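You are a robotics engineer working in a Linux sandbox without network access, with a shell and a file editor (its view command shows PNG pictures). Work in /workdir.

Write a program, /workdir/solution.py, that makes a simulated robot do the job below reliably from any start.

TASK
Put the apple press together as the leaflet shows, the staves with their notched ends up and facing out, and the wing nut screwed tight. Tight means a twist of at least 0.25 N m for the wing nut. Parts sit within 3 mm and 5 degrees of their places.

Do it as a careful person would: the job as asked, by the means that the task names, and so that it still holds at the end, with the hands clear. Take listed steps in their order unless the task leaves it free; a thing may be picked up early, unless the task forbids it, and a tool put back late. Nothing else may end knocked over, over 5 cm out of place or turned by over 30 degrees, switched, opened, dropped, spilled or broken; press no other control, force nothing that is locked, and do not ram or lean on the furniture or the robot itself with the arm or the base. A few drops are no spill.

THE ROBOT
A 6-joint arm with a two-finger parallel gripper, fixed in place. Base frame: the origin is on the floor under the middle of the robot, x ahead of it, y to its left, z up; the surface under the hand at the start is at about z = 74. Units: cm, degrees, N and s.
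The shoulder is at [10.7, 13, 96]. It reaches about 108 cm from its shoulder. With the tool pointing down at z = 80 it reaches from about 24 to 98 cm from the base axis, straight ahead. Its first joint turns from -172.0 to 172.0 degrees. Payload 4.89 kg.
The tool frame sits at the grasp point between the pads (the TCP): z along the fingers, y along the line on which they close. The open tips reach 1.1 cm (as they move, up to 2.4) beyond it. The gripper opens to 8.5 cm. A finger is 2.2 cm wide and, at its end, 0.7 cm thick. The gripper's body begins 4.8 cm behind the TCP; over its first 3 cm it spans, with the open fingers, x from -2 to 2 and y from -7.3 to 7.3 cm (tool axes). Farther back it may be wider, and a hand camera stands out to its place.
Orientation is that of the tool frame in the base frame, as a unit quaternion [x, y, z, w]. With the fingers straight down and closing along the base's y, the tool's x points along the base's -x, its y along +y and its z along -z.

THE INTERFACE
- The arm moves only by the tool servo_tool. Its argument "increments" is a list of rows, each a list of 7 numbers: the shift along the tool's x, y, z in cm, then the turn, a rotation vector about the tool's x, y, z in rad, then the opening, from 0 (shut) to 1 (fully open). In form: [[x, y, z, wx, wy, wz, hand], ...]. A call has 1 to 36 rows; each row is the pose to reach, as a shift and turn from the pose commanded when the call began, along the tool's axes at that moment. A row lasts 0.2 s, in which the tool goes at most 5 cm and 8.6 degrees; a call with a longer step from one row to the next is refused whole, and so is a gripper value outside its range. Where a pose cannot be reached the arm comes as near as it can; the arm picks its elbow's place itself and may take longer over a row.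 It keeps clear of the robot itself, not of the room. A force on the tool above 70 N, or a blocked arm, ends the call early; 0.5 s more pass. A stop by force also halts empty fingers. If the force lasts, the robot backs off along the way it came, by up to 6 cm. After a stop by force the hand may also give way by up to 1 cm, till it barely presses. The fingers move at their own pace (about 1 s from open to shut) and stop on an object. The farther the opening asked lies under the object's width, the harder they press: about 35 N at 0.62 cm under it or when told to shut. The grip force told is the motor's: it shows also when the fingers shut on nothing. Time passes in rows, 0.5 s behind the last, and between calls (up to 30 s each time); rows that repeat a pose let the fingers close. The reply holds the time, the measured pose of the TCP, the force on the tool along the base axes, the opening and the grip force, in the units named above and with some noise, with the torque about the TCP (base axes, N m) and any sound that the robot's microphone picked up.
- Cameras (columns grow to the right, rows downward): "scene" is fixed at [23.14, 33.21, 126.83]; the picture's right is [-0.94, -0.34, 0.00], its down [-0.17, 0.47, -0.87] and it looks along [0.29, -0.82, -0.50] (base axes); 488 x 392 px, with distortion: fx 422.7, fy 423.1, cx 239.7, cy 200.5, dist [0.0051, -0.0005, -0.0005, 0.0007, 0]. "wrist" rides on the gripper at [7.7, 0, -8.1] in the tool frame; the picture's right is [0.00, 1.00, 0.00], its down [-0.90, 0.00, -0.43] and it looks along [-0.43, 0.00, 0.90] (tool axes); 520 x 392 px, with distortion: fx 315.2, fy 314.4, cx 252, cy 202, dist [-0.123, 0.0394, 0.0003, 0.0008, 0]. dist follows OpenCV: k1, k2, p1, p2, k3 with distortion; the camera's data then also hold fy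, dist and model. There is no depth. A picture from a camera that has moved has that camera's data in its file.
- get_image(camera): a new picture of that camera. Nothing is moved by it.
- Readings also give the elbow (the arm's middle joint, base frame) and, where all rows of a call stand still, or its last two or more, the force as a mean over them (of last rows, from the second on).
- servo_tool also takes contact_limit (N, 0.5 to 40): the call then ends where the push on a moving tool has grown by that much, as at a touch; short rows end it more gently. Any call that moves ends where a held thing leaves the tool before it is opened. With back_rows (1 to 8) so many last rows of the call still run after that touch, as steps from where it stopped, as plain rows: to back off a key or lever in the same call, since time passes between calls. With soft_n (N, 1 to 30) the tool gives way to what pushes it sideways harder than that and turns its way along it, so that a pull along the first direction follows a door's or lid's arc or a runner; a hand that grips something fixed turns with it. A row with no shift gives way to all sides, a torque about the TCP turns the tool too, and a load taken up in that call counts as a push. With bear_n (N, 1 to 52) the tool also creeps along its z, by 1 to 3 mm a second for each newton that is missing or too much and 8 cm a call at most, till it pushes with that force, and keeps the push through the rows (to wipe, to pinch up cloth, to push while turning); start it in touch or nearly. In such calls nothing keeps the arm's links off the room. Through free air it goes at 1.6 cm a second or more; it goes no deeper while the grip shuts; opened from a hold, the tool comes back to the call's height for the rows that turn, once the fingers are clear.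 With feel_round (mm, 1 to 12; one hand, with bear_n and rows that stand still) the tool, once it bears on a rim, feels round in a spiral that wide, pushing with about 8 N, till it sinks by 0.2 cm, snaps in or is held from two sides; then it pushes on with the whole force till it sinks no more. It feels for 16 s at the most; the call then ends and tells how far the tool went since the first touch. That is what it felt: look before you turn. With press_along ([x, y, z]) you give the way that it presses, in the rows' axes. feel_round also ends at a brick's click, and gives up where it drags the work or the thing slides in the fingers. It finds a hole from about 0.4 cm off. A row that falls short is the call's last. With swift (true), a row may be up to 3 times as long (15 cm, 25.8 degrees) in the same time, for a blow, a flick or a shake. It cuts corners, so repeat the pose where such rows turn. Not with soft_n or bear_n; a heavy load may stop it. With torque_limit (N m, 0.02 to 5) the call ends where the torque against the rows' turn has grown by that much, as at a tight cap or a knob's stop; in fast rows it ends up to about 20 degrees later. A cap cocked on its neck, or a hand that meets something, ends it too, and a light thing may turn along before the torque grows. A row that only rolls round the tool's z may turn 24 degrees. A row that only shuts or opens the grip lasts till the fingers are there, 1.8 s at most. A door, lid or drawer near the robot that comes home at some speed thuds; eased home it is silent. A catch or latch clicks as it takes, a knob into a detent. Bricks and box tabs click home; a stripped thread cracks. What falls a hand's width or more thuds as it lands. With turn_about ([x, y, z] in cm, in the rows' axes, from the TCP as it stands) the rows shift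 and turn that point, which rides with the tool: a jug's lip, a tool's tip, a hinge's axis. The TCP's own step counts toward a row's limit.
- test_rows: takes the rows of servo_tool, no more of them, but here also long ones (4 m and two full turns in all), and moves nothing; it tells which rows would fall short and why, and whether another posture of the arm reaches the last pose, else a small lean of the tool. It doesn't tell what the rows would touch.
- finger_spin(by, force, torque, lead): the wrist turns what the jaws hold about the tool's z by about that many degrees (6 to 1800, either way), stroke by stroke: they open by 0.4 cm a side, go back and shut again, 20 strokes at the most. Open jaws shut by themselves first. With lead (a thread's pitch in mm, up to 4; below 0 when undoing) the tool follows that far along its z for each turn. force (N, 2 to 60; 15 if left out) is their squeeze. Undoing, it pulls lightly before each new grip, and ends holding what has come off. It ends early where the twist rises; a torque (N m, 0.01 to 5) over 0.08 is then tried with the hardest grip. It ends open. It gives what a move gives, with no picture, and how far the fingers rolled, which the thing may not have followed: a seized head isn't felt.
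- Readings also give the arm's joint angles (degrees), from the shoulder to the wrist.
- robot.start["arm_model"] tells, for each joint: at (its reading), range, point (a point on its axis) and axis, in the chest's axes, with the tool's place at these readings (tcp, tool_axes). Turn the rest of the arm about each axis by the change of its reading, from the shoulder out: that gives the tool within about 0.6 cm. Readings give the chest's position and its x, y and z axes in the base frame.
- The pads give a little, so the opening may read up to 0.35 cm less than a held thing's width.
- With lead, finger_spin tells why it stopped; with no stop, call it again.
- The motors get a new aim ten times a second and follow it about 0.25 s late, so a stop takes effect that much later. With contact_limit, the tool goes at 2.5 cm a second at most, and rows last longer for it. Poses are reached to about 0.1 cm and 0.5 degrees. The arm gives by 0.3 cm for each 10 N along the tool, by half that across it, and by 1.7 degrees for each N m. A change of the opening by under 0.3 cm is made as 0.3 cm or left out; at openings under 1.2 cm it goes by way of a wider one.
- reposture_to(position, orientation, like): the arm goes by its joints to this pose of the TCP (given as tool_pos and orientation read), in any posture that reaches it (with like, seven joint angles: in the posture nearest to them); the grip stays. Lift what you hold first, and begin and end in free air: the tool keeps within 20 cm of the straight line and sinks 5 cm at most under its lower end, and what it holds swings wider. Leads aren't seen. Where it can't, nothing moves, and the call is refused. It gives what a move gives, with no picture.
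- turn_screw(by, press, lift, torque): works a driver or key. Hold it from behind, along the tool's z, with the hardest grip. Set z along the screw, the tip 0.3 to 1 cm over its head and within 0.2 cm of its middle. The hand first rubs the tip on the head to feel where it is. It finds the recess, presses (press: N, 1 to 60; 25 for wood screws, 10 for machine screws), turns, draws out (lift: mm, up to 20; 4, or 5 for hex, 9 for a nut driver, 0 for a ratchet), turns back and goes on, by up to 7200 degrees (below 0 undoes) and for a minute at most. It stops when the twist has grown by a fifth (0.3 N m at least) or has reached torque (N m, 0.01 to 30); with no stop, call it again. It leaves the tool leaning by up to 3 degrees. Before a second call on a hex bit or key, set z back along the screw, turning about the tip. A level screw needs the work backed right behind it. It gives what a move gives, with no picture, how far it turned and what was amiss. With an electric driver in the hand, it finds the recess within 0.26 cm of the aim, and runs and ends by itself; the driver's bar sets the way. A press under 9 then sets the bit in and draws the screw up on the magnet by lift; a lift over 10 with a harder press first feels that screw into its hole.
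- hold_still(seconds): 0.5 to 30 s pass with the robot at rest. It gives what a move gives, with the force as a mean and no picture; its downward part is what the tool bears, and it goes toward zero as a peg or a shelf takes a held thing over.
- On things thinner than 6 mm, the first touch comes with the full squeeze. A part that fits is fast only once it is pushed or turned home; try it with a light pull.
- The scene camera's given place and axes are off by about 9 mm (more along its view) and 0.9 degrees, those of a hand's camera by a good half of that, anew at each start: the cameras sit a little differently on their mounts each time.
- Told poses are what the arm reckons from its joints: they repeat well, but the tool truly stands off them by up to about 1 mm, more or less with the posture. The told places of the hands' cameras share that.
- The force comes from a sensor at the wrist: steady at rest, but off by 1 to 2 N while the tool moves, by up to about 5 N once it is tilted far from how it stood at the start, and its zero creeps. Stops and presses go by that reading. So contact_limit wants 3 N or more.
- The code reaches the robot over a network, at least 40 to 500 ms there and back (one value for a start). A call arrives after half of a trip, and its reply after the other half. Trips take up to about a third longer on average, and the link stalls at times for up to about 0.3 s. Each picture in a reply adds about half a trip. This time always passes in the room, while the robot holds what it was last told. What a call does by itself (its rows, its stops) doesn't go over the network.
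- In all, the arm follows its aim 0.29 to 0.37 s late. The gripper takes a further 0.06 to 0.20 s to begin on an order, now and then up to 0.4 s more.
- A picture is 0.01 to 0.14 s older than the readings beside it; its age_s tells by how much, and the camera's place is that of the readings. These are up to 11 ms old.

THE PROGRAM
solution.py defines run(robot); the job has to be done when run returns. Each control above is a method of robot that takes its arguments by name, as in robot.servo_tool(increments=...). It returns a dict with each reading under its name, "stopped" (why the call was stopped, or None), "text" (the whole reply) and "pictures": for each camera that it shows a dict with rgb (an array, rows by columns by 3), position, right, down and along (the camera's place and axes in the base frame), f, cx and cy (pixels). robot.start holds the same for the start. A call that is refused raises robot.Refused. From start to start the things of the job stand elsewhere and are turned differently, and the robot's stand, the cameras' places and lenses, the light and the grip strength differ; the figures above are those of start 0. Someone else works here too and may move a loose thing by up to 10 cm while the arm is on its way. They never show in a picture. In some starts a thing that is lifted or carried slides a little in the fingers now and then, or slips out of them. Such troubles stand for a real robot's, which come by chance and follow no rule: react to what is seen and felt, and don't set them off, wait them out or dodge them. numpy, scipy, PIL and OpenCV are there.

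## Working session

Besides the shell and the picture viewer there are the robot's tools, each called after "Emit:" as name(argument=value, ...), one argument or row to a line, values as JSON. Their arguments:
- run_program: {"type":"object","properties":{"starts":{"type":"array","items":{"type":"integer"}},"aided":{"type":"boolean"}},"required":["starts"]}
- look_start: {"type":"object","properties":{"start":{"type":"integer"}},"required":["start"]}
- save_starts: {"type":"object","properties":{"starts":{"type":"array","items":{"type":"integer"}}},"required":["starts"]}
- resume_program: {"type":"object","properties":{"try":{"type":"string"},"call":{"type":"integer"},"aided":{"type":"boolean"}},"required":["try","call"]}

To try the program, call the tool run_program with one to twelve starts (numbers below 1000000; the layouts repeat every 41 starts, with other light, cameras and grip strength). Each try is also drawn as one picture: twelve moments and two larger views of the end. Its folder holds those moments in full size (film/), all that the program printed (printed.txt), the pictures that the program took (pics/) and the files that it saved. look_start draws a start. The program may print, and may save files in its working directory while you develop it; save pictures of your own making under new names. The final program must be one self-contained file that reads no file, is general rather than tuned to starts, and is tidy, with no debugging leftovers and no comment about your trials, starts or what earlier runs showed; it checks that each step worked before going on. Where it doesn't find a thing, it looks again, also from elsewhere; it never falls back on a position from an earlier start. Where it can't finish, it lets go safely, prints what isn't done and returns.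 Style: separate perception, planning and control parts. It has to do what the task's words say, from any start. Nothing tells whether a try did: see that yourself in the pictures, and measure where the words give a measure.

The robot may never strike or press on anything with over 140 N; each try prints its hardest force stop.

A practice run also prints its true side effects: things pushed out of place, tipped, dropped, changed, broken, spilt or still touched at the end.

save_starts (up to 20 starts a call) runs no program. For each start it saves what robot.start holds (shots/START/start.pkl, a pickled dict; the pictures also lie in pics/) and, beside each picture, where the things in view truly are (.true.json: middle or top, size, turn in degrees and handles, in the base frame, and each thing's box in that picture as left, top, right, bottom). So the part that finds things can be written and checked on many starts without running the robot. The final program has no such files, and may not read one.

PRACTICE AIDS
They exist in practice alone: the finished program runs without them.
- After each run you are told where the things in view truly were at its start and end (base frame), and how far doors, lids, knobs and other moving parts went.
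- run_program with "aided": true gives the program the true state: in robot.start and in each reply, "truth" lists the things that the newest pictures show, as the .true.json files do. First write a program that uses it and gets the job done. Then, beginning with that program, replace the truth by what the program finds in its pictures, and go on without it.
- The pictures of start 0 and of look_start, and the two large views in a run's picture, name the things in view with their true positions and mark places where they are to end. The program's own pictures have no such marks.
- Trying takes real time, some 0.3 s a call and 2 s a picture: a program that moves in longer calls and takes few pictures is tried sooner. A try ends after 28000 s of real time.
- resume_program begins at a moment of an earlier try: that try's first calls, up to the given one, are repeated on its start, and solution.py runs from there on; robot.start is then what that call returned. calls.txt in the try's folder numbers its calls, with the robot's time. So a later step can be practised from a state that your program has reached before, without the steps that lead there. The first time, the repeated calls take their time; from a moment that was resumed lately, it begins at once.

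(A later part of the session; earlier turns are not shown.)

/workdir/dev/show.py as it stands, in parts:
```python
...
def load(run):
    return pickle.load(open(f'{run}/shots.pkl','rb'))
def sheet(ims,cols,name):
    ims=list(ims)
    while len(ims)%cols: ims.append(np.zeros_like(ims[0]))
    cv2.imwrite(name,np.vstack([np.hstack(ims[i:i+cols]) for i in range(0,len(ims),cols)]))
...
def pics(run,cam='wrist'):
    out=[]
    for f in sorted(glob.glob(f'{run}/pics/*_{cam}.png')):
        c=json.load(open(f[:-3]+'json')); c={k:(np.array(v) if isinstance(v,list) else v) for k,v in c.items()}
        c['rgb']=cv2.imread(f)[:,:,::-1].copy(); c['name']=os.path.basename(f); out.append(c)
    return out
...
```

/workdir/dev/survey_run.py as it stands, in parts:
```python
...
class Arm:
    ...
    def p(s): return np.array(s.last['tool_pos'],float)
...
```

```bash
cd /workdir; cat dev/src/b_shapes.py dev/src/c_pictures.py
```

```text
# =============================================================================
# Shapes of the things and of the hand
# =============================================================================
# Each part's origin is the middle of its underside.  A stave's notch faces its +x.

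RIM_RADIUS, RIM_TOP, PAN_BOTTOM = 9.5, 4.4, 1.8
RING_TOP, RING_INNER, RING_OUTER = 4.2, 5.0, 7.35
POCKET_INNER, POCKET_OUTER, POCKET_HALF = 5.33, 6.87, 1.97
FLOOR, SPINDLE_RADIUS, SPINDLE_TOP = 2.4, 0.6, 19.9
STAVE_HALF, STAVE_INNER, STAVE_OUTER, STAVE_NOTCH, STAVE_TIP = 1.9, 5.4, 6.8, 6.5, 6.2
STAVE_SHOULDER, STAVE_BEVEL, STAVE_HEIGHT = 8.6, 10.5, 11.0
STAVE_MIDDLE = (STAVE_INNER + STAVE_OUTER) / 2
SIEVE_RADIUS, SIEVE_TOP, SIEVE_INNER, SIEVE_OUTER, SIEVE_HOLE = 4.6, 0.3, 2.25, 3.8, 0.24
HUB_RADIUS, HUB_TOP, BORE = 1.2, 2.4, 0.68
HOOP_INNER, HOOP_OUTER, HOOP_HEIGHT, LUG_END, LUG_HALF = 6.55, 6.8, 1.8, 9.6, 0.7
DISC_RADIUS, DISC_TOP, TUBE_RADIUS, TUBE_TOP = 4.9, 1.2, 1.4, 9.2
BLOCK_LONG, BLOCK_WIDE, BLOCK_TOP = 4.4, 2.1, 2.4
COLLAR_RADIUS, COLLAR_TOP = 1.85, 1.2
NUT_RADIUS, NUT_TOP, WING_HALF = 1.2, 2.2, 0.25
WING = [(1.1, 0.35), (2.3, 0.9), (2.8, 2.2), (2.7, 3.1), (2.35, 3.4), (1.9, 3.3), (1.1, 2.1)]
LEAFLET_HALF, LEAFLET_LENGTH, LEAFLET_LEAN = 21.0, 29.7, 27.0


def arc_section(inner, outer, half, z):
    """A section with a flat inner side and a rounded outer side."""
    y = np.linspace(-half, half, 5)
    x = np.sqrt(outer ** 2 - y ** 2)
    return np.c_[np.r_[inner, x, inner], np.r_[-half, y, half], np.full(7, z)]


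def octagon(apothem, z):
    return carry(turn("z", 22.5), circle(apothem / np.cos(np.pi / 8), z, 8))


def make_base():
    """The spout points along +x, in line with the first pocket."""
    pan = drum(RIM_RADIUS, PAN_BOTTOM, RIM_TOP, 72)
    spout = box((RIM_RADIUS - 0.2, 11.8), (-1.1, 1.1), (PAN_BOTTOM, 3.7))
    spindle = drum(SPINDLE_RADIUS, FLOOR, SPINDLE_TOP, 16)
    pocket = arc_section(POCKET_INNER, POCKET_OUTER, POCKET_HALF, RING_TOP)
    patches = [dark_patch(carry(turn("z", 45 * k), pocket)) for k in range(8)]
    patches.append(dark_patch(octagon(RING_OUTER, RING_TOP), dark_inside=False))
    shape = Shape("base", "red", [pan, spout, spindle], patches, outlined=[pan, spout])
    shape.hides = lambda eye, points, grow=0.0: spindle.crossed(eye, points, grow + 0.15)
    return shape


def make_stave():
    def section(outer, z):
        return arc_section(STAVE_INNER, outer, STAVE_HALF, z) - [STAVE_MIDDLE, 0, 0]

    body = Solid(np.r_[section(STAVE_OUTER, 0), section(STAVE_OUTER, STAVE_SHOULDER)])
    head = Solid(np.r_[section(STAVE_NOTCH, STAVE_SHOULDER - 1), section(STAVE_NOTCH, STAVE_BEVEL),
                       section(STAVE_TIP, STAVE_HEIGHT)])
    return Shape("stave", "oak", [body, head])


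def sieve_holes():
    return np.r_[circle(SIEVE_INNER, SIEVE_TOP, 8), circle(SIEVE_OUTER, SIEVE_TOP, 16)]


def make_strainer():
    patches = [dark_patch(circle(SIEVE_HOLE, SIEVE_TOP, 6, hole) + 0.0) for hole in sieve_holes()]
    patches.append(dark_patch(circle(BORE, HUB_TOP, 24)))
    solids = [drum(SIEVE_RADIUS, 0, SIEVE_TOP), drum(HUB_RADIUS, 0, HUB_TOP, 24)]
    return Shape("strainer", "steel", solids, patches, outlined=[])


def make_hoop():
    count = 40
    outer, inner = circle(HOOP_OUTER, 0, count), circle(HOOP_INNER, 0, count)
    solids = []
    for k in range(count):
        foot = np.array([outer[k - 1], outer[k], inner[k - 1], inner[k]])
        solids.append(Solid(np.r_[foot, foot + HOOP_HEIGHT * UP]))
    solids += [box((side * HOOP_INNER + side * 0.1, side * LUG_END), (-LUG_HALF, LUG_HALF), (0, HOOP_HEIGHT))
               for side in (1, -1)]
    return Shape("hoop", "iron", solids)


def make_follower():
    solids = [drum(DISC_RADIUS, 0, DISC_TOP), drum(TUBE_RADIUS, 0.5, TUBE_TOP, 32)]
    return Shape("follower", "beech", solids, [dark_patch(circle(BORE, TUBE_TOP, 24))])


def make_block():
    solid = box((-BLOCK_LONG, BLOCK_LONG), (-BLOCK_WIDE, BLOCK_WIDE), (0, BLOCK_TOP))
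    return Shape("block", "walnut", [solid])


def make_collar():
    return Shape("collar", "brass", [rounded_drum(COLLAR_RADIUS, 0, COLLAR_TOP, 0.08)])


def make_nut():
    wings = [Solid([(side * x, y, z) for x, z in WING for y in (-WING_HALF, WING_HALF)]) for side in (1, -1)]
    return Shape("wing nut", "red", [rounded_drum(NUT_RADIUS, 0, NUT_TOP, 0.08)] + wings)


def make_leaflet():
    """The origin is the middle of the lower edge; the sheet leans back toward +x."""
    top = LEAFLET_LENGTH * np.array([np.sin(np.radians(LEAFLET_LEAN)), np.cos(np.radians(LEAFLET_LEAN))])
    section = [(0, 0), (top[0], top[1]), (top[0] + 1, top[1]), (19, 0)]
    return Shape("leaflet", "paper", [Solid([(x, y, z) for x, z in section for y in (-LEAFLET_HALF, LEAFLET_HALF)])])


BASE, STAVE, STRAINER, HOOP = make_base(), make_stave(), make_strainer(), make_hoop()
FOLLOWER, BLOCK, COLLAR, NUT = make_follower(), make_block(), make_collar(), make_nut()
LEAFLET = make_leaflet()
HOLDER = Shape("stave holder", "pine", [box((-10.6, 10.6), (-4.6, 4.6), (0, 2.6))])

WIDEST = 8.5
CAMERA_MOUNT = shift(7.675, 0, -8.04) @ turn("y", -25.46) @ turn("z", 90)


def tip_reach(opening):
    """How far the fingertips stand beyond the grasp point."""
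    return 5.72 * np.sqrt(1 - ((opening / 2 - 0.57) / 5.72) ** 2) - 3.31


def make_hand(opening):
    """The gripper in the tool's frame: the two pads first, then the rest."""
    h, tip = opening / 2, tip_reach(opening)
    knuckle = np.radians(46.0 * (1 - opening / WIDEST))
    elbow = (3.06 + 3.17 * np.cos(knuckle - 0.12), -8.3 + 3.17 * np.sin(knuckle - 0.12))

    def link(side, a, b, half_x, thick):
        ring = circle(thick, count=8)[:, :2]
        return Solid([(x, side * y, z) for y, z in np.r_[ring + a, ring + b] for x in (-half_x, half_x)])

    pads = [box((-1.1, 1.1), (side * h, side * (h + 0.72)), (tip - 3.75, tip)) for side in (1, -1)]
    rest = []
    for side in (1, -1):
        rest += [box((-0.8, 0.8), (side * (h + 0.7), side * (h + 1.4)), (tip - 4.5, tip - 0.8)),
                 link(side, (h + 0.75, tip - 4.45), (h + 2.55, tip - 5.1), 1.35, 0.62),
                 link(side, (h + 2.55, tip - 5.1), elbow, 1.2, 0.7),
                 link(side, (3.06, -8.3), elbow, 1.2, 0.7),
                 link(side, (1.32, -7.7), (h + 0.75, tip - 4.45), 1.95, 0.6)]
    rest.append(box((-2, 2), (-4.3, 4.3), (-9.6, -6.5)))
    return Shape("hand", "iron", pads + rest)

# =============================================================================
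# Perception: pictures, colours and the fitting of shapes to edges
# =============================================================================

# Hue is (G - B) / (R - B) and saturation (R - B) / R, with the table taken as grey.
# Each colour: the ranges of hue and of saturation that belong to it.
COLOURS = {
    "red": ((-0.15, 0.18), (0.30, 1.10)),
    "walnut": ((0.325, 0.44), (0.30, 0.64)),
    "oak": ((0.385, 0.535), (0.45, 0.90)),
    "beech": ((0.44, 0.60), (0.36, 0.68)),
    "pine": ((0.555, 0.70), (0.24, 0.52)),
    "brass": ((0.53, 0.95), (0.44, 1.10)),
    "warm": ((0.33, 0.95), (0.25, 1.10)),
}


def step(values, edge, width):
    return np.clip((values - edge) / width + 0.5, 0, 1)


def sample(image, pixels):
    """The image's values at pixel positions (any leading shape), interpolated."""
    where = np.ascontiguousarray(pixels.reshape(-1, 2), np.float32)
    padded = np.zeros((-(-len(where) // 1024) * 1024 or 1024, 2), np.float32)
    padded[:len(where)] = where
    values = cv2.remap(image, padded.reshape(-1, 1024, 2), None, cv2.INTER_LINEAR, borderMode=cv2.BORDER_REPLICATE)
    return values.reshape(-1, *image.shape[2:])[:len(where)].reshape(*pixels.shape[:-1], *image.shape[2:])


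class Eye:
    """What is known of the hand's camera: where it sits and what it takes for grey."""

    def __init__(self):
        self.mount = CAMERA_MOUNT.copy()
        self.grey = None

    def balance(self, images):
        pixels = np.concatenate([image[:240:3, ::3].reshape(-1, 3) for image in images]).astype(float) + 1
        pixels = pixels[(pixels.min(1) > 0.72 * pixels.max(1)) & (pixels.max(1) > 70) & (pixels.max(1) < 245)]
        tint = np.log(pixels / pixels[:, 1:2])
        middle = np.median(tint, 0)
        for reach in (0.06, 0.04, 0.03, 0.03):
            middle = np.median(tint[np.abs(tint - middle).max(1) < reach], 0)
        self.grey = np.exp(middle)


class Picture:
    """A picture of the hand's camera, with the pose of the tool when it was taken."""

    def __init__(self, data, eye, opening):
        self.eye, self.opening, self.raw = eye, opening, np.asarray(data["rgb"])
        axes = np.array([data["right"], data["down"], data["along"]], float).T
        self.tool = frame(Rotation.from_matrix(axes).as_matrix(), data["position"]) @ inverse(CAMERA_MOUNT)
        self.focal = np.array([data["f"], data.get("fy", data["f"])], float)
        self.centre = np.array([data["cx"], data["cy"]], float)
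        self.distortion = np.array(data.get("dist", np.zeros(5)), float)
        self.size = np.array(self.raw.shape[1::-1])
        self.maps = {}

    @property
    def camera(self):
        return self.tool @ self.eye.mount

    def lens(self, points):
        """Pixels of points given in the camera's axes; far off for those out of view."""
        depth = np.maximum(points[..., 2], 1e-3)
        x, y = np.clip(points[..., 0] / depth, -1.6, 1.6), np.clip(points[..., 1] / depth, -1.6, 1.6)
        k1, k2, p1, p2, k3 = self.distortion
        r = x * x + y * y
        bulge = 1 + r * (k1 + r * (k2 + r * k3))
        u = x * bulge + 2 * p1 * x * y + p2 * (r + 2 * x * x)
        v = y * bulge + p1 * (r + 2 * y * y) + 2 * p2 * x * y
        return np.stack([u, v], -1) * self.focal + self.centre

    def project(self, points):
        return self.lens(carry(inverse(self.camera), points))

    def within(self, pixels, margin=2):
        return ((pixels > margin) & (pixels < self.size - 1 - margin)).all(-1)

    def shows(self, pixels):
        """Whether pixels lie in the picture and clear of the fingers."""
        return self.within(pixels) & (sample(self.map("fingers"), pixels) < 0.5)

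    def paint(self, shape, pose, mask=None):
        """The mask of a shape whose pose is given in the base frame."""
        mask = np.zeros(self.size[::-1], np.float32) if mask is None else mask
        view = inverse(self.camera) @ pose
        for solid in shape.solids:
            points = carry(view, np.r_[solid.corners, spread(solid.starts, solid.ends, 1.5)[0]])
            points = points[points[:, 2] > 1]
            if len(points) > 2:
                hull = cv2.convexHull(np.round(self.lens(points) * 8).astype(np.int32))
                cv2.fillConvexPoly(mask, hull, 1.0, shift=3)
        return mask

    def map(self, name):
        if name not in self.maps:
            self.maps[name] = self.make_map(name).astype(np.float32)
        return self.maps[name]

    def make_map(self, name):
        if name == "fingers":
            return cv2.dilate(self.paint(make_hand(self.opening), self.tool), np.ones((9, 9), np.uint8))
        if name == "rgb":
            rgb = self.raw / self.eye.grey
            level = rgb[:250:2, ::2].reshape(-1, 3)
            level = level[(np.ptp(level, axis=1) < 0.07 * level[:, 1]) & (level[:, 1] > 55), 1]
            return rgb / (np.median(level) if len(level) > 500 else 125.0)
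        if name == "light":
            return self.map("rgb") @ np.float32([0.5, 0.35, 0.15])
        red, green, blue = cv2.split(cv2.GaussianBlur(self.map("rgb"), (0, 0), 0.7))
        saturation = (red - blue) / (red + 0.02)
        if name == "iron":
            return (1 - step(np.abs(saturation), 0.2, 0.1)) * (1 - step(green / self.map("ground"), 0.70, 0.2))
        if name == "ground":
            return cv2.blur(cv2.morphologyEx(green, cv2.MORPH_CLOSE, np.ones((35, 35), np.uint8)), (15, 15)).clip(0.6, 1.1)
        if name == "table":
            return (1 - step(np.abs(saturation), 0.06, 0.03)) * step(green, 0.55, 0.1)
        if name == "paper":
            return step(saturation, 0.055, 0.03) * (1 - step(saturation, 0.2, 0.04)) * step(green, 1.05, 0.15)
        (hue_low, hue_high), (low, high) = COLOURS[name]
        hue = (green - blue) / np.maximum(red - blue, 0.02)
        return (step(hue, hue_low, 0.04) * (1 - step(hue, hue_high, 0.04))
                * step(saturation, low, 0.08) * (1 - step(saturation, high, 0.08)) * step(red, 0.13, 0.06))


class Edges:
    """The edges of a thing in one picture: where its shape puts them, and where they are seen."""

    def __init__(self, picture, thing, reach, others=(), held=False):
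        self.picture, self.thing, self.held = picture, thing, held
        view = self.view()
        eye = inverse(view)[:3, 3]
        spacing = 3.0 * np.linalg.norm(eye - thing.shape.middle) / picture.focal[0]
        points, tangent, outward, patch = thing.shape.edges(eye, spacing)
        pixels = picture.lens(carry(view, points))
        along = picture.lens(carry(view, points + 0.01 * unit(tangent))) - pixels
        keep = picture.within(pixels, 4) & (np.linalg.norm(along, axis=1) > 1e-3)
        along = along / np.maximum(np.linalg.norm(along, axis=1, keepdims=True), 1e-9)
        normal = along[:, ::-1] * [1, -1]
        out = picture.lens(carry(view, points + 0.01 * unit(outward))) - pixels
        normal *= np.where((normal * out).sum(1) < 0, -1, 1)[:, None]
        keep &= sample(picture.map("fingers"), pixels) < 0.5
        world = picture.camera @ view
        for other in others:
            if other is not thing and keep.any():
                relative = inverse(other.pose) @ world
                keep[keep] = ~other.shape.hides(carry(relative, eye), carry(relative, points[keep]), 0.05)
        self.points, self.normal, self.patch = points[keep], normal[keep], patch[keep]
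        self.seen, self.weight = self.search(pixels[keep], along[keep], reach)

    def view(self):
        """The thing's pose in the camera's axes; a held thing's pose is in the tool's frame."""
        camera = self.picture.eye.mount if self.held else self.picture.camera
        return inverse(camera) @ self.thing.pose

    def search(self, pixels, along, reach):
        """Looks across each expected edge for a change of colour of the right kind."""
        if not len(pixels):
            return pixels, np.zeros(0)
        offsets = np.arange(-reach - 2, reach + 2.01, 0.5)
        lines = pixels[:, None] + offsets[:, None] * self.normal[:, None]
        picture, colour = self.picture, self.thing.shape.colour
        rgb = sum(sample(picture.map("rgb"), lines + side * along[:, None]) for side in (-0.7, 0.7)) / 2
        slope = (rgb[:, 2:] - rgb[:, :-2])[:, 3:-3]
        strength = np.linalg.norm(slope, axis=2)
        score = np.maximum(-slope @ [0.7, 0.5, 0.3], 0)
        if not self.patch.all():
            belongs = sample(picture.map(colour), lines)
            leaves = np.clip(belongs[:, :-8] - belongs[:, 8:], 0, 1)
            score = np.where(self.patch[:, None], score, strength * leaves)
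        strength = np.where(self.patch[:, None], score, strength)
        peak = np.zeros(score.shape, bool)
        peak[:, 1:-1] = (strength[:, 1:-1] >= strength[:, :-2]) & (strength[:, 1:-1] > strength[:, 2:])
        offsets = offsets[4:-4]
        rank = np.sqrt(score) * peak * np.exp(-0.5 * (offsets / (0.8 * reach)) ** 2)
        best = np.clip(rank.argmax(1), 1, len(offsets) - 2)
        rows = np.arange(len(best))
        before, at, after = (strength[rows, best + k] for k in (-1, 0, 1))
        finer = np.clip(0.5 * (before - after) / np.minimum(before - 2 * at + after, -1e-6), -0.5, 0.5)
        weight = step(score[rows, best] * peak[rows, best], 0.06, 0.06)
        return pixels + (offsets[best] + 0.5 * finer)[:, None] * self.normal, weight

    def misfit(self):
        return ((self.picture.lens(carry(self.view(), self.points)) - self.seen) * self.normal).sum(1)

    def slopes(self):
        """How the misfit changes with a twist of the thing and with one of the camera."""
        view = self.view()
        inside = carry(view, self.points)
        at = self.picture.lens(inside)
        slope = np.stack([((self.picture.lens(inside + 1e-3 * axis) - at) * self.normal).sum(1) / 1e-3
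                          for axis in np.eye(3)], 1)
        local = slope @ view[:3, :3]
        return np.c_[local, np.cross(self.points, local)], -np.c_[slope, np.cross(inside, slope)]

    def agreement(self, tolerance=1.0):
        """The number of edge points that are seen where the shape puts them, and of all."""
        return float(((np.abs(self.misfit()) < tolerance) * self.weight).sum()), len(self.points)


STANDING = np.array([3.0, 3.0, 0.03, 0.002, 0.002, 0.5])
ANY_WAY = np.array([2.0, 2.0, 2.0, 0.3, 0.3, 0.3])
MOUNT_PLAY = np.array([0.5, 0.5, 0.5, 0.012, 0.012, 0.012])
EDGE_NOISE = 1.0


def fit(thing, pictures, play=STANDING, reaches=(8, 4, 2.5, 2), others=(), held=False, calibrate=False):
    """Moves the thing until its edges lie on those in the pictures.

    play is how far each of its six freedoms may be off; with calibrate the camera's
    mount is found as well.  Returns the share of its edges that is then seen in place.
    """
    eye, prior = pictures[0].eye, thing.pose.copy()
    firmness = 1 / np.r_[play, MOUNT_PLAY if calibrate else np.full(6, 1e-6)] ** 2
    for reach in reaches:
        found = [Edges(picture, thing, reach, others, held) for picture in pictures]
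        found = [edges for edges in found if len(edges.points)]
        for scale in (0.5 * reach, 0.35 * reach, 0.25 * reach):
            off = np.r_[to_twist(inverse(prior) @ thing.pose), to_twist(inverse(CAMERA_MOUNT) @ eye.mount) * calibrate]
            normal, right = np.diag(firmness), firmness * off
            for edges in found:
                misfit, slopes = edges.misfit(), np.hstack(edges.slopes())
                weight = edges.weight / (1 + (misfit / scale) ** 2) ** 2 / EDGE_NOISE ** 2
                normal = normal + slopes.T @ (slopes * weight[:, None])
                right = right + slopes.T @ (misfit * weight)
            change = -np.linalg.solve(normal, right)
            thing.pose = thing.pose @ from_twist(change[:6])
            if calibrate:
                eye.mount = eye.mount @ from_twist(change[6:])
    good, total = np.sum([edges.agreement() for edges in found] + [(0, 0)], axis=0)
    return good / max(total, 25)
```

```bash
cd /workdir; cat dev/lib0.py dev/show.py dev/data.py dev/vis.py dev/t_base.py dev/survey_run.py
```

```text
import numpy as np, cv2, pickle
from scipy.spatial.transform import Rotation as Rot
def unit(v):
    v=np.asarray(v,float); return v/np.linalg.norm(v)
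CAM_P=np.array([7.675,0,-8.04]); CAM_R=np.array([[0,1,0],unit([-0.9029,0,-0.4299]),unit([-0.4299,0,0.9029])]).T
class Arm:
    def __init__(s,robot):
        s.r=robot; s.last=robot.start; s.hand=1.0; s.shots=[]
    @property
    def p(s): return np.array(s.last['tool_pos'],float)
    @property
    def R(s): return Rot.from_quat(s.last['orientation']).as_matrix()
    def go(s,p,R=None,hand=None,v=4.0,w=7.5,tail=0,**kw):
        R=s.R if R is None else R
        if hand is not None: s.hand=hand
        while True:
            p0,R0=s.p,s.R
            d=R0.T@(np.asarray(p,float)-p0); rv=Rot.from_matrix(R0.T@R).as_rotvec()
            n=int(max(1,np.ceil(np.linalg.norm(d)/v),np.ceil(np.degrees(np.linalg.norm(rv))/w)))
            m=min(n,36-tail)
            rows=[list(d*(i+1)/n)+list(rv*(i+1)/n)+[s.hand] for i in range(m)]
            rows+= [rows[-1]]*tail
            s.last=s.r.servo_tool(increments=rows,**kw)
            if m==n or s.last['stopped']: return s.last
    def snap(s,tag=''):
        r=s.r.get_image(camera='wrist')
        s.shots.append((tag,{k:v for k,v in r.items()}))
        return r
    def save(s,name='shots.pkl'):
        pickle.dump(s.shots,open(name,'wb'))
def cam_pose(eye,at,uphint):
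    a=unit(np.array(at,float)-eye); d=-np.array(uphint,float); d=unit(d-a*(d@a)); r=np.cross(d,a)
    R=np.array([r,d,a]).T@CAM_R.T
    return np.array(eye,float)-R@CAM_P,R
def rz(a):
    c,s=np.cos(a),np.sin(a); return np.array([[c,-s,0],[s,c,0],[0,0,1.]])
J1=np.array([6.,0,96]); A2,A3,D4,D5,D6=42.5,39.22,13.39,10.0,24.2
def fk(q):
    q1,q2,q3,q4,q5,q6=np.radians(q)
    rad=np.array([np.cos(q1),np.sin(q1),0]); lat=np.array([-np.sin(q1),np.cos(q1),0]); up=np.array([0,0,1.])
    el=J1+A2*(np.sin(q2)*rad+np.cos(q2)*up); w1=el+A3*(np.sin(q2+q3)*rad+np.cos(q2+q3)*up)
    f=q2+q3-q4; e5=np.cos(f)*rad-np.sin(f)*up; dn=-np.cos(f)*up-np.sin(f)*rad
    w=w1+D4*lat+D5*e5
    z=np.sin(q5)*dn+np.cos(q5)*lat
    x0=-e5; y0=np.cross(z,x0)
    x=np.cos(q6)*x0+np.sin(q6)*y0
    return w+D6*z,np.array([x,np.cross(z,x),z]).T
def ik(p,R):
    z=R[:,2]; w=p-D6*z-J1; r=np.hypot(w[0],w[1])
    if r<=D4: return None
    q1=np.arctan2(w[1],w[0])-np.arcsin(D4/r)
    rad=np.array([np.cos(q1),np.sin(q1),0]); lat=np.array([-np.sin(q1),np.cos(q1),0])
    e5=unit(np.cross(z,lat)); q5=np.arccos(z@lat); f=np.arctan2(-e5[2],e5@rad)
    w1=w-D5*e5; a,b=w1@rad,w1[2]
    c=(a*a+b*b-A2**2-A3**2)/(2*A2*A3)
    if abs(c)>1: return None
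    q3=np.arccos(c); q2=np.arctan2(a,b)-np.arctan2(A3*np.sin(q3),A2+A3*c)
    y0=np.cross(z,-e5); q6=np.arctan2(R[:,0]@y0,-R[:,0]@e5)
    return np.degrees([q1,q2,q3,q2+q3-f,q5,q6])
def view_pose(at,dist,az,el):
    """camera looks at `at` heading az (deg), el degrees below the horizon; camera on the low side"""
    az,el=np.radians(az),np.radians(el)
    h=np.array([np.cos(az),np.sin(az),0]); a=np.cos(el)*h-np.sin(el)*np.array([0,0,1.])
    d=np.sin(el)*h+np.cos(el)*np.array([0,0,1.])
    return cam_pose(np.array(at)-a*dist,at,-d)
def ok(p,R):
    q=ik(p,R)
    return q is not None and 8<q[2]<160 and abs(q[5])<172 and 15<q[4]<165
def jgo(A,p,R,hand=None):
    """joint-space move"""
    if hand is not None: A.hand=hand
    q0=ik(A.p,A.R); q1=ik(p,R)
    n=1
    while True:
        P=[fk(q0+(q1-q0)*i/n) for i in range(n+1)]
        if all(np.linalg.norm(a[0]-b[0])<4.5 and Rot.from_matrix(a[1].T@b[1]).magnitude()<0.135 for a,b in zip(P,P[1:])): break
        n+=1
    P=P[1:]
    while P:
        p0,R0=A.p,A.R; k=min(len(P),20)
        rows=[list(R0.T@(a-p0))+list(Rot.from_matrix(R0.T@b).as_rotvec())+[A.hand] for a,b in P[:k]]
        A.last=A.r.servo_tool(increments=rows); P=P[k:]
        if A.last['stopped']: print(A.last['text']); return
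def hop(A,p,R,z=103):
    z0=z
    while not ok(np.array([*A.p[:2],z0]),A.R) and z0>A.p[2]: z0-=1
    if A.p[2]<z0-1: A.go([*A.p[:2],z0])
    while not ok(np.array([*p[:2],z]),R) and z>p[2]: z-=1
    jgo(A,np.array([*p[:2],max(z,p[2])]),R)
    A.go(p,R,tail=1)
import sys,pickle,cv2,numpy as np
def load(run):
    return pickle.load(open(f'{run}/shots.pkl','rb'))
def sheet(ims,cols,name):
    ims=list(ims)
    while len(ims)%cols: ims.append(np.zeros_like(ims[0]))
    cv2.imwrite(name,np.vstack([np.hstack(ims[i:i+cols]) for i in range(0,len(ims),cols)]))
import glob,json,os
def pics(run,cam='wrist'):
    out=[]
    for f in sorted(glob.glob(f'{run}/pics/*_{cam}.png')):
        c=json.load(open(f[:-3]+'json')); c={k:(np.array(v) if isinstance(v,list) else v) for k,v in c.items()}
        c['rgb']=cv2.imread(f)[:,:,::-1].copy(); c['name']=os.path.basename(f); out.append(c)
    return out
def crop(c,u,v,w,h,k):
    M=np.array([[k,0,-k*(u-w/2)],[0,k,-k*(v-h/2)]],float)
    return cv2.warpAffine(c['rgb'][:,:,::-1].copy(),M,(int(w*k),int(h*k)),flags=cv2.INTER_CUBIC)
def proj(c,P):
    P=np.asarray(P,float).reshape(-1,3); Q=(P-c['position'])@np.array([c['right'],c['down'],c['along']]).T
    x,y=Q[:,0]/Q[:,2],Q[:,1]/Q[:,2]; k1,k2,p1,p2,_=c['dist']; r=x*x+y*y; g=1+k1*r+k2*r*r
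    return np.c_[c['f']*(x*g+2*p1*x*y+p2*(r+2*x*x))+c['cx'],c['fy']*(y*g+p1*(r+2*y*y)+2*p2*x*y)+c['cy']]
def ortho(c,o,ex,ey,w,h,k):
    """resample the picture on the plane through o: ex to the right, ey up, k px per cm, with a cm grid of ticks"""
    a=(np.arange(int(w*k))+.5)/k-w/2; b=h/2-(np.arange(int(h*k))+.5)/k
    P=np.asarray(o,float)+a[None,:,None]*np.asarray(ex,float)+b[:,None,None]*np.asarray(ey,float)
    U=proj(c,P).reshape(len(b),len(a),2).astype(np.float32)
    im=cv2.remap(c['rgb'][:,:,::-1].copy(),U[...,0],U[...,1],cv2.INTER_CUBIC)
    for i in range(-int(w/2),int(w/2)+1):
        for j in range(-int(h/2),int(h/2)+1):
            cv2.circle(im,(int((i+w/2)*k),int((h/2-j)*k)),2 if i or j else 4,(255,255,0),-1)
    return im
import sys,glob,pickle,json,numpy as np,cv2
sys.path.insert(0,'/workdir/dev')
from show import pics,sheet,crop
def src(*names):
    g={}
    for f in sorted(glob.glob('/workdir/dev/src/*.py')):
        if not names or f.split('/')[-1][0] in names: exec(compile(open(f).read(),f,'exec'),g)
    return g
def truth(start):
    T={}
    for o in json.load(open(f'/workdir/shots/{start%41}/pics/000_scene.true.json'))['things']: T.setdefault(o['name'],[]).append(o)
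    return T
def survey(start):
    run=glob.glob(f'/workdir/runs/01[0-2]_start{start}')[-1]
    S=pickle.load(open(run+'/shots.pkl','rb')); P=pics(run)[1:]
    T=truth(start)
    for t,r in S:
        for o in r['truth']:
            if o['name'] not in T: T[o['name']]=[o]
    return [p for p,(t,r) in zip(P,S) if t=='survey'],[p for p,(t,r) in zip(P,S) if t=='calib'],T
STARTS=[3,5,12,14,15,21,24,28,32,33,37,39]
import numpy as np, cv2
def overlay(g,pic,things,held=(),k=3,box=None,others=(),reach=3,margin=25):
    E=[g['Edges'](pic,t,reach,others,False) for t in things]+[g['Edges'](pic,t,reach,others,True) for t in held]
    U=[pic.lens(g['carry'](e.view(),e.points)) for e in E]
    if box is None:
        A=np.concatenate(U+[np.zeros((0,2))])
        if not len(A): A=np.array([[200,150],[300,250.]])
        lo,hi=A.min(0)-margin,A.max(0)+margin; c=(lo+hi)/2; s=(hi-lo).max(); box=(c[0]-s/2,c[1]-s/2,s,s); k=k*160/s
    x,y,w,h=box
    im=cv2.warpAffine(pic.raw[:,:,::-1].copy(),np.array([[k,0,-k*x],[0,k,-k*y]],float),(int(round(w*k)),int(round(h*k))),flags=cv2.INTER_CUBIC)
    for e,u in zip(E,U):
        if not len(u): continue
        m=np.abs(e.misfit())
        for p,r,w_ in zip(u,m,e.weight):
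            cv2.circle(im,tuple(np.round((p-[x,y])*k*8).astype(int)),9,(0,255,0) if r<1 and w_>.5 else (255,0,255),-1,cv2.LINE_AA,3)
    return im
from data import *; from vis import *
g=src(); globals().update(g)
np.set_printoptions(precision=2,suppress=True,linewidth=170)
import time
def true_base(T):
    o=T['press base'][0]; return flat(*o['centre'][:2],o['yaw']-90)@shift(x=-1.15)
if __name__=='__main__':
  for s in STARTS:
    P,C,T=survey(s); eye=Eye(); eye.balance([p['rgb'] for p in P])
    C=[Picture(c,eye,8.5) for c in C]
    b=Thing(BASE,true_base(T)); t=time.time()
    q=fit(b,C,reaches=(12,8,5,3,2,2),calibrate=True)
    d=to_twist(inverse(true_base(T))@b.pose); m=to_twist(inverse(CAMERA_MOUNT)@eye.mount)
    print(s,round(q,2),(b.pose[:3,3]-true_base(T)[:3,3]),np.degrees(d[5]).round(1),m[:3],np.degrees(m[3:]),round(time.time()-t,1))
    if s==3: sheet([overlay(g,c,[b],k=4) for c in C],3,'/workdir/v/a.png')
import numpy as np, cv2, pickle
from scipy.spatial.transform import Rotation as Rot
def unit(v):
    v=np.asarray(v,float); return v/np.linalg.norm(v)
CAM_P=np.array([7.675,0,-8.04]); CAM_R=np.array([[0,1,0],unit([-0.9029,0,-0.4299]),unit([-0.4299,0,0.9029])]).T
class Arm:
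    def __init__(s,robot):
        s.r=robot; s.last=robot.start; s.hand=1.0; s.shots=[]
    @property
    def p(s): return np.array(s.last['tool_pos'],float)
    @property
    def R(s): return Rot.from_quat(s.last['orientation']).as_matrix()
    def go(s,p,R=None,hand=None,v=4.0,w=7.5,tail=0,**kw):
        R=s.R if R is None else R
        if hand is not None: s.hand=hand
        while True:
            p0,R0=s.p,s.R
            d=R0.T@(np.asarray(p,float)-p0); rv=Rot.from_matrix(R0.T@R).as_rotvec()
            n=int(max(1,np.ceil(np.linalg.norm(d)/v),np.ceil(np.degrees(np.linalg.norm(rv))/w)))
            m=min(n,36-tail)
            rows=[list(d*(i+1)/n)+list(rv*(i+1)/n)+[s.hand] for i in range(m)]
            rows+= [rows[-1]]*tail
            s.last=s.r.servo_tool(increments=rows,**kw)
            if m==n or s.last['stopped']: return s.last
    def snap(s,tag=''):
        r=s.r.get_image(camera='wrist')
        s.shots.append((tag,{k:v for k,v in r.items()}))
        return r
    def save(s,name='shots.pkl'):
        pickle.dump(s.shots,open(name,'wb'))
def cam_pose(eye,at,uphint):
    a=unit(np.array(at,float)-eye); d=-np.array(uphint,float); d=unit(d-a*(d@a)); r=np.cross(d,a)
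    R=np.array([r,d,a]).T@CAM_R.T
    return np.array(eye,float)-R@CAM_P,R
def rz(a):
    c,s=np.cos(a),np.sin(a); return np.array([[c,-s,0],[s,c,0],[0,0,1.]])
J1=np.array([6.,0,96]); A2,A3,D4,D5,D6=42.5,39.22,13.39,10.0,24.2
def fk(q):
    q1,q2,q3,q4,q5,q6=np.radians(q)
    rad=np.array([np.cos(q1),np.sin(q1),0]); lat=np.array([-np.sin(q1),np.cos(q1),0]); up=np.array([0,0,1.])
    el=J1+A2*(np.sin(q2)*rad+np.cos(q2)*up); w1=el+A3*(np.sin(q2+q3)*rad+np.cos(q2+q3)*up)
    f=q2+q3-q4; e5=np.cos(f)*rad-np.sin(f)*up; dn=-np.cos(f)*up-np.sin(f)*rad
    w=w1+D4*lat+D5*e5
    z=np.sin(q5)*dn+np.cos(q5)*lat
    x0=-e5; y0=np.cross(z,x0)
    x=np.cos(q6)*x0+np.sin(q6)*y0
    return w+D6*z,np.array([x,np.cross(z,x),z]).T
def ik(p,R):
    z=R[:,2]; w=p-D6*z-J1; r=np.hypot(w[0],w[1])
    if r<=D4: return None
    q1=np.arctan2(w[1],w[0])-np.arcsin(D4/r)
    rad=np.array([np.cos(q1),np.sin(q1),0]); lat=np.array([-np.sin(q1),np.cos(q1),0])
    e5=unit(np.cross(z,lat)); q5=np.arccos(z@lat); f=np.arctan2(-e5[2],e5@rad)
    w1=w-D5*e5; a,b=w1@rad,w1[2]
    c=(a*a+b*b-A2**2-A3**2)/(2*A2*A3)
    if abs(c)>1: return None
    q3=np.arccos(c); q2=np.arctan2(a,b)-np.arctan2(A3*np.sin(q3),A2+A3*c)
    y0=np.cross(z,-e5); q6=np.arctan2(R[:,0]@y0,-R[:,0]@e5)
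    return np.degrees([q1,q2,q3,q2+q3-f,q5,q6])
def view_pose(at,dist,az,el):
    """camera looks at `at` heading az (deg), el degrees below the horizon; camera on the low side"""
    az,el=np.radians(az),np.radians(el)
    h=np.array([np.cos(az),np.sin(az),0]); a=np.cos(el)*h-np.sin(el)*np.array([0,0,1.])
    d=np.sin(el)*h+np.cos(el)*np.array([0,0,1.])
    return cam_pose(np.array(at)-a*dist,at,-d)
def ok(p,R):
    q=ik(p,R)
    return q is not None and 8<q[2]<160 and abs(q[5])<172 and 15<q[4]<165
def jgo(A,p,R,hand=None):
    """joint-space move"""
    if hand is not None: A.hand=hand
    q0=ik(A.p,A.R); q1=ik(p,R)
    n=1
    while True:
        P=[fk(q0+(q1-q0)*i/n) for i in range(n+1)]
        if all(np.linalg.norm(a[0]-b[0])<4.5 and Rot.from_matrix(a[1].T@b[1]).magnitude()<0.135 for a,b in zip(P,P[1:])): break
        n+=1
    P=P[1:]
    while P:
        p0,R0=A.p,A.R; k=min(len(P),20)
        rows=[list(R0.T@(a-p0))+list(Rot.from_matrix(R0.T@b).as_rotvec())+[A.hand] for a,b in P[:k]]
        A.last=A.r.servo_tool(increments=rows); P=P[k:]
        if A.last['stopped']: print(A.last['text']); return
def hop(A,p,R,z=103):
    z0=z
    while not ok(np.array([*A.p[:2],z0]),A.R) and z0>A.p[2]: z0-=1
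    if A.p[2]<z0-1: A.go([*A.p[:2],z0])
    while not ok(np.array([*p[:2],z]),R) and z>p[2]: z-=1
    jgo(A,np.array([*p[:2],max(z,p[2])]),R)
    A.go(p,R,tail=1)
def run(robot):
    A=Arm(robot)
    sc=robot.start['pictures']['scene']
    g=sc['position']+sc['along']*(80-sc['position'][2])/sc['along'][2]
    a0=np.degrees(np.arctan2(g[1],g[0]-6))
    A.go([*A.p[:2],114])
    def shot(tag,p,R):
        if not ok(p,R): print('skip',tag,ik(p,R)); return
        jgo(A,p,R); A.go(p,R,tail=1); A.snap(tag)
    def arc(r,z,el,az):
        az=max(az,-90-a0); a=np.radians(a0+az); eye=np.array([6+r*np.cos(a),r*np.sin(a),z]); e=np.radians(el)
        at=eye+40*np.array([np.cos(a)*np.cos(e),np.sin(a)*np.cos(e),-np.sin(e)])
        return view_pose(at,40,a0+az,el)
    inner=[arc(33,124,72,az) for az in (-22,9,40)]
    outer=[arc(r,122,66,az) for r,az in ((56,38),(68,24),(56,10),(68,-4),(56,-18),(68,-30))]
    for p,R in inner+outer: shot('survey',p,R)
    robot.get_image(camera='scene')
    b=[o for o in robot.start['truth'] if o['name']=='press base'][0]
    c=np.array(b['centre'])+rz(np.radians(b['yaw']))@[0,1.15,-6]
    a=np.degrees(np.arctan2(c[1],c[0]-6))
    for az,el,d in ((-95,70,33),(0,50,34),(95,70,33)):
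        shot('calib',*view_pose(c+[0,0,1],d,a+az,el))
    for t,r in A.shots: r['pictures']['wrist'].pop('rgb')
    A.save()
```

View /workdir/start0/pics/000_scene.png

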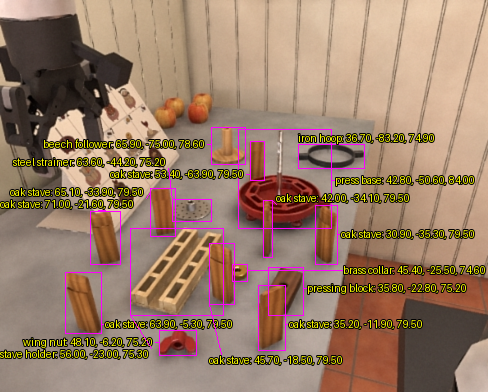

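```bash
cd /workdir; python3 -c "
import sys; sys.path.insert(0,'dev')
from show import *
P=pics('runs/005_start7')[1:]
print(len(P))
sheet([p['rgb'][:,:,::-1] for p in P[:9]],3,'v/a.png')
P=pics('runs/006_start7')[1:]
sheet([p['rgb'][:,:,::-1] for p in P[:15]],4,'v/b.png')
"; cat shots/7/pics/000_scene.true.json | python3 -c "
import json,sys
for o in json.load(sys.stdin)['things']: print(o)"
```

```text
9
{'name': 'press base', 'centre': [53.4, -42.1, 84.0], 'size': [19.0, 21.3, 20.0], 'yaw': -82.0, 'tilt': 0, 'foot_top_z': [74.0, 93.9], 'box': [180, 159, 248, 242]}
{'name': 'oak stave', 'centre': [44.6, -1.9, 79.5], 'size': [3.8, 1.4, 11.0], 'yaw': -5.0, 'tilt': 0, 'foot_top_z': [74.0, 85.0], 'box': [104, 169, 120, 204]}
{'name': 'oak stave', 'centre': [45.5, -13.6, 79.5], 'size': [3.8, 1.4, 11.0], 'yaw': -75.0, 'tilt': 0, 'foot_top_z': [74.0, 85.0], 'box': [127, 176, 138, 211]}
{'name': 'oak stave', 'centre': [65.0, -21.3, 79.5], 'size': [3.8, 1.4, 11.0], 'yaw': -98.0, 'tilt': 0, 'foot_top_z': [74.0, 85.0], 'box': [193, 169, 203, 204]}
{'name': 'oak stave', 'centre': [57.2, -0.8, 79.5], 'size': [3.8, 1.4, 11.0], 'yaw': 116.0, 'tilt': 0, 'foot_top_z': [74.0, 85.0], 'box': [137, 163, 150, 192]}
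{'name': 'oak stave', 'centre': [79.2, -22.1, 79.5], 'size': [3.8, 1.4, 11.0], 'yaw': -166.0, 'tilt': 0, 'foot_top_z': [74.0, 85.0], 'box': [227, 163, 235, 195]}
{'name': 'oak stave', 'centre': [42.5, -23.0, 79.5], 'size': [3.8, 1.4, 11.0], 'yaw': 177.0, 'tilt': 0, 'foot_top_z': [74.0, 85.0], 'box': [133, 185, 147, 223]}
{'name': 'oak stave', 'centre': [41.7, -15.9, 79.5], 'size': [3.8, 1.4, 11.0], 'yaw': -80.0, 'tilt': 0, 'foot_top_z': [74.0, 85.0], 'box': [120, 180, 133, 217]}
{'name': 'oak stave', 'centre': [37.3, -33.4, 79.5], 'size': [3.8, 1.4, 11.0], 'yaw': 169.0, 'tilt': 0, 'foot_top_z': [74.0, 85.0], 'box': [135, 198, 153, 239]}
{'name': 'steel strainer', 'centre': [60.3, -70.3, 75.2], 'size': [9.2, 9.2, 2.4], 'yaw': 128.0, 'tilt': 0, 'foot_top_z': [74.0, 76.4], 'handles': [[60.3, -70.3, 75.5]], 'box': [288, 245, 327, 265]}
{'name': 'iron hoop', 'centre': [42.2, -69.5, 74.9], 'size': [19.2, 13.6, 1.8], 'yaw': -90.0, 'tilt': 0, 'foot_top_z': [74.0, 75.8], 'handles': [[42.2, -61.2, 74.9], [42.3, -77.8, 74.9]], 'box': [222, 259, 291, 301]}
{'name': 'beech follower', 'centre': [60.1, -90.0, 78.6], 'size': [9.8, 9.8, 9.2], 'yaw': 99.0, 'tilt': 0, 'foot_top_z': [74.0, 83.2], 'handles': [[60.1, -90.0, 81.0]], 'box': [358, 246, 409, 302]}
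{'name': 'pressing block', 'centre': [36.2, -44.4, 75.2], 'size': [8.8, 4.2, 2.4], 'yaw': 66.0, 'tilt': 0, 'foot_top_z': [74.0, 76.4], 'box': [153, 235, 177, 261]}
{'name': 'brass collar', 'centre': [31.4, -12.9, 74.6], 'size': [3.7, 3.7, 1.2], 'yaw': -59.0, 'tilt': 0, 'foot_top_z': [74.0, 75.2], 'box': [84, 215, 98, 224]}
{'name': 'wing nut', 'centre': [70.5, 0.7, 75.2], 'size': [5.6, 2.4, 3.4], 'yaw': 6.0, 'tilt': 90, 'foot_top_z': [74.0, 76.4], 'box': [168, 178, 181, 185]}
{'name': 'stave holder', 'centre': [56.0, -18.0, 75.3], 'size': [21.2, 9.2, 2.6], 'yaw': -90.0, 'tilt': 0, 'foot_top_z': [74.0, 76.6], 'box': [147, 189, 200, 219]}
```

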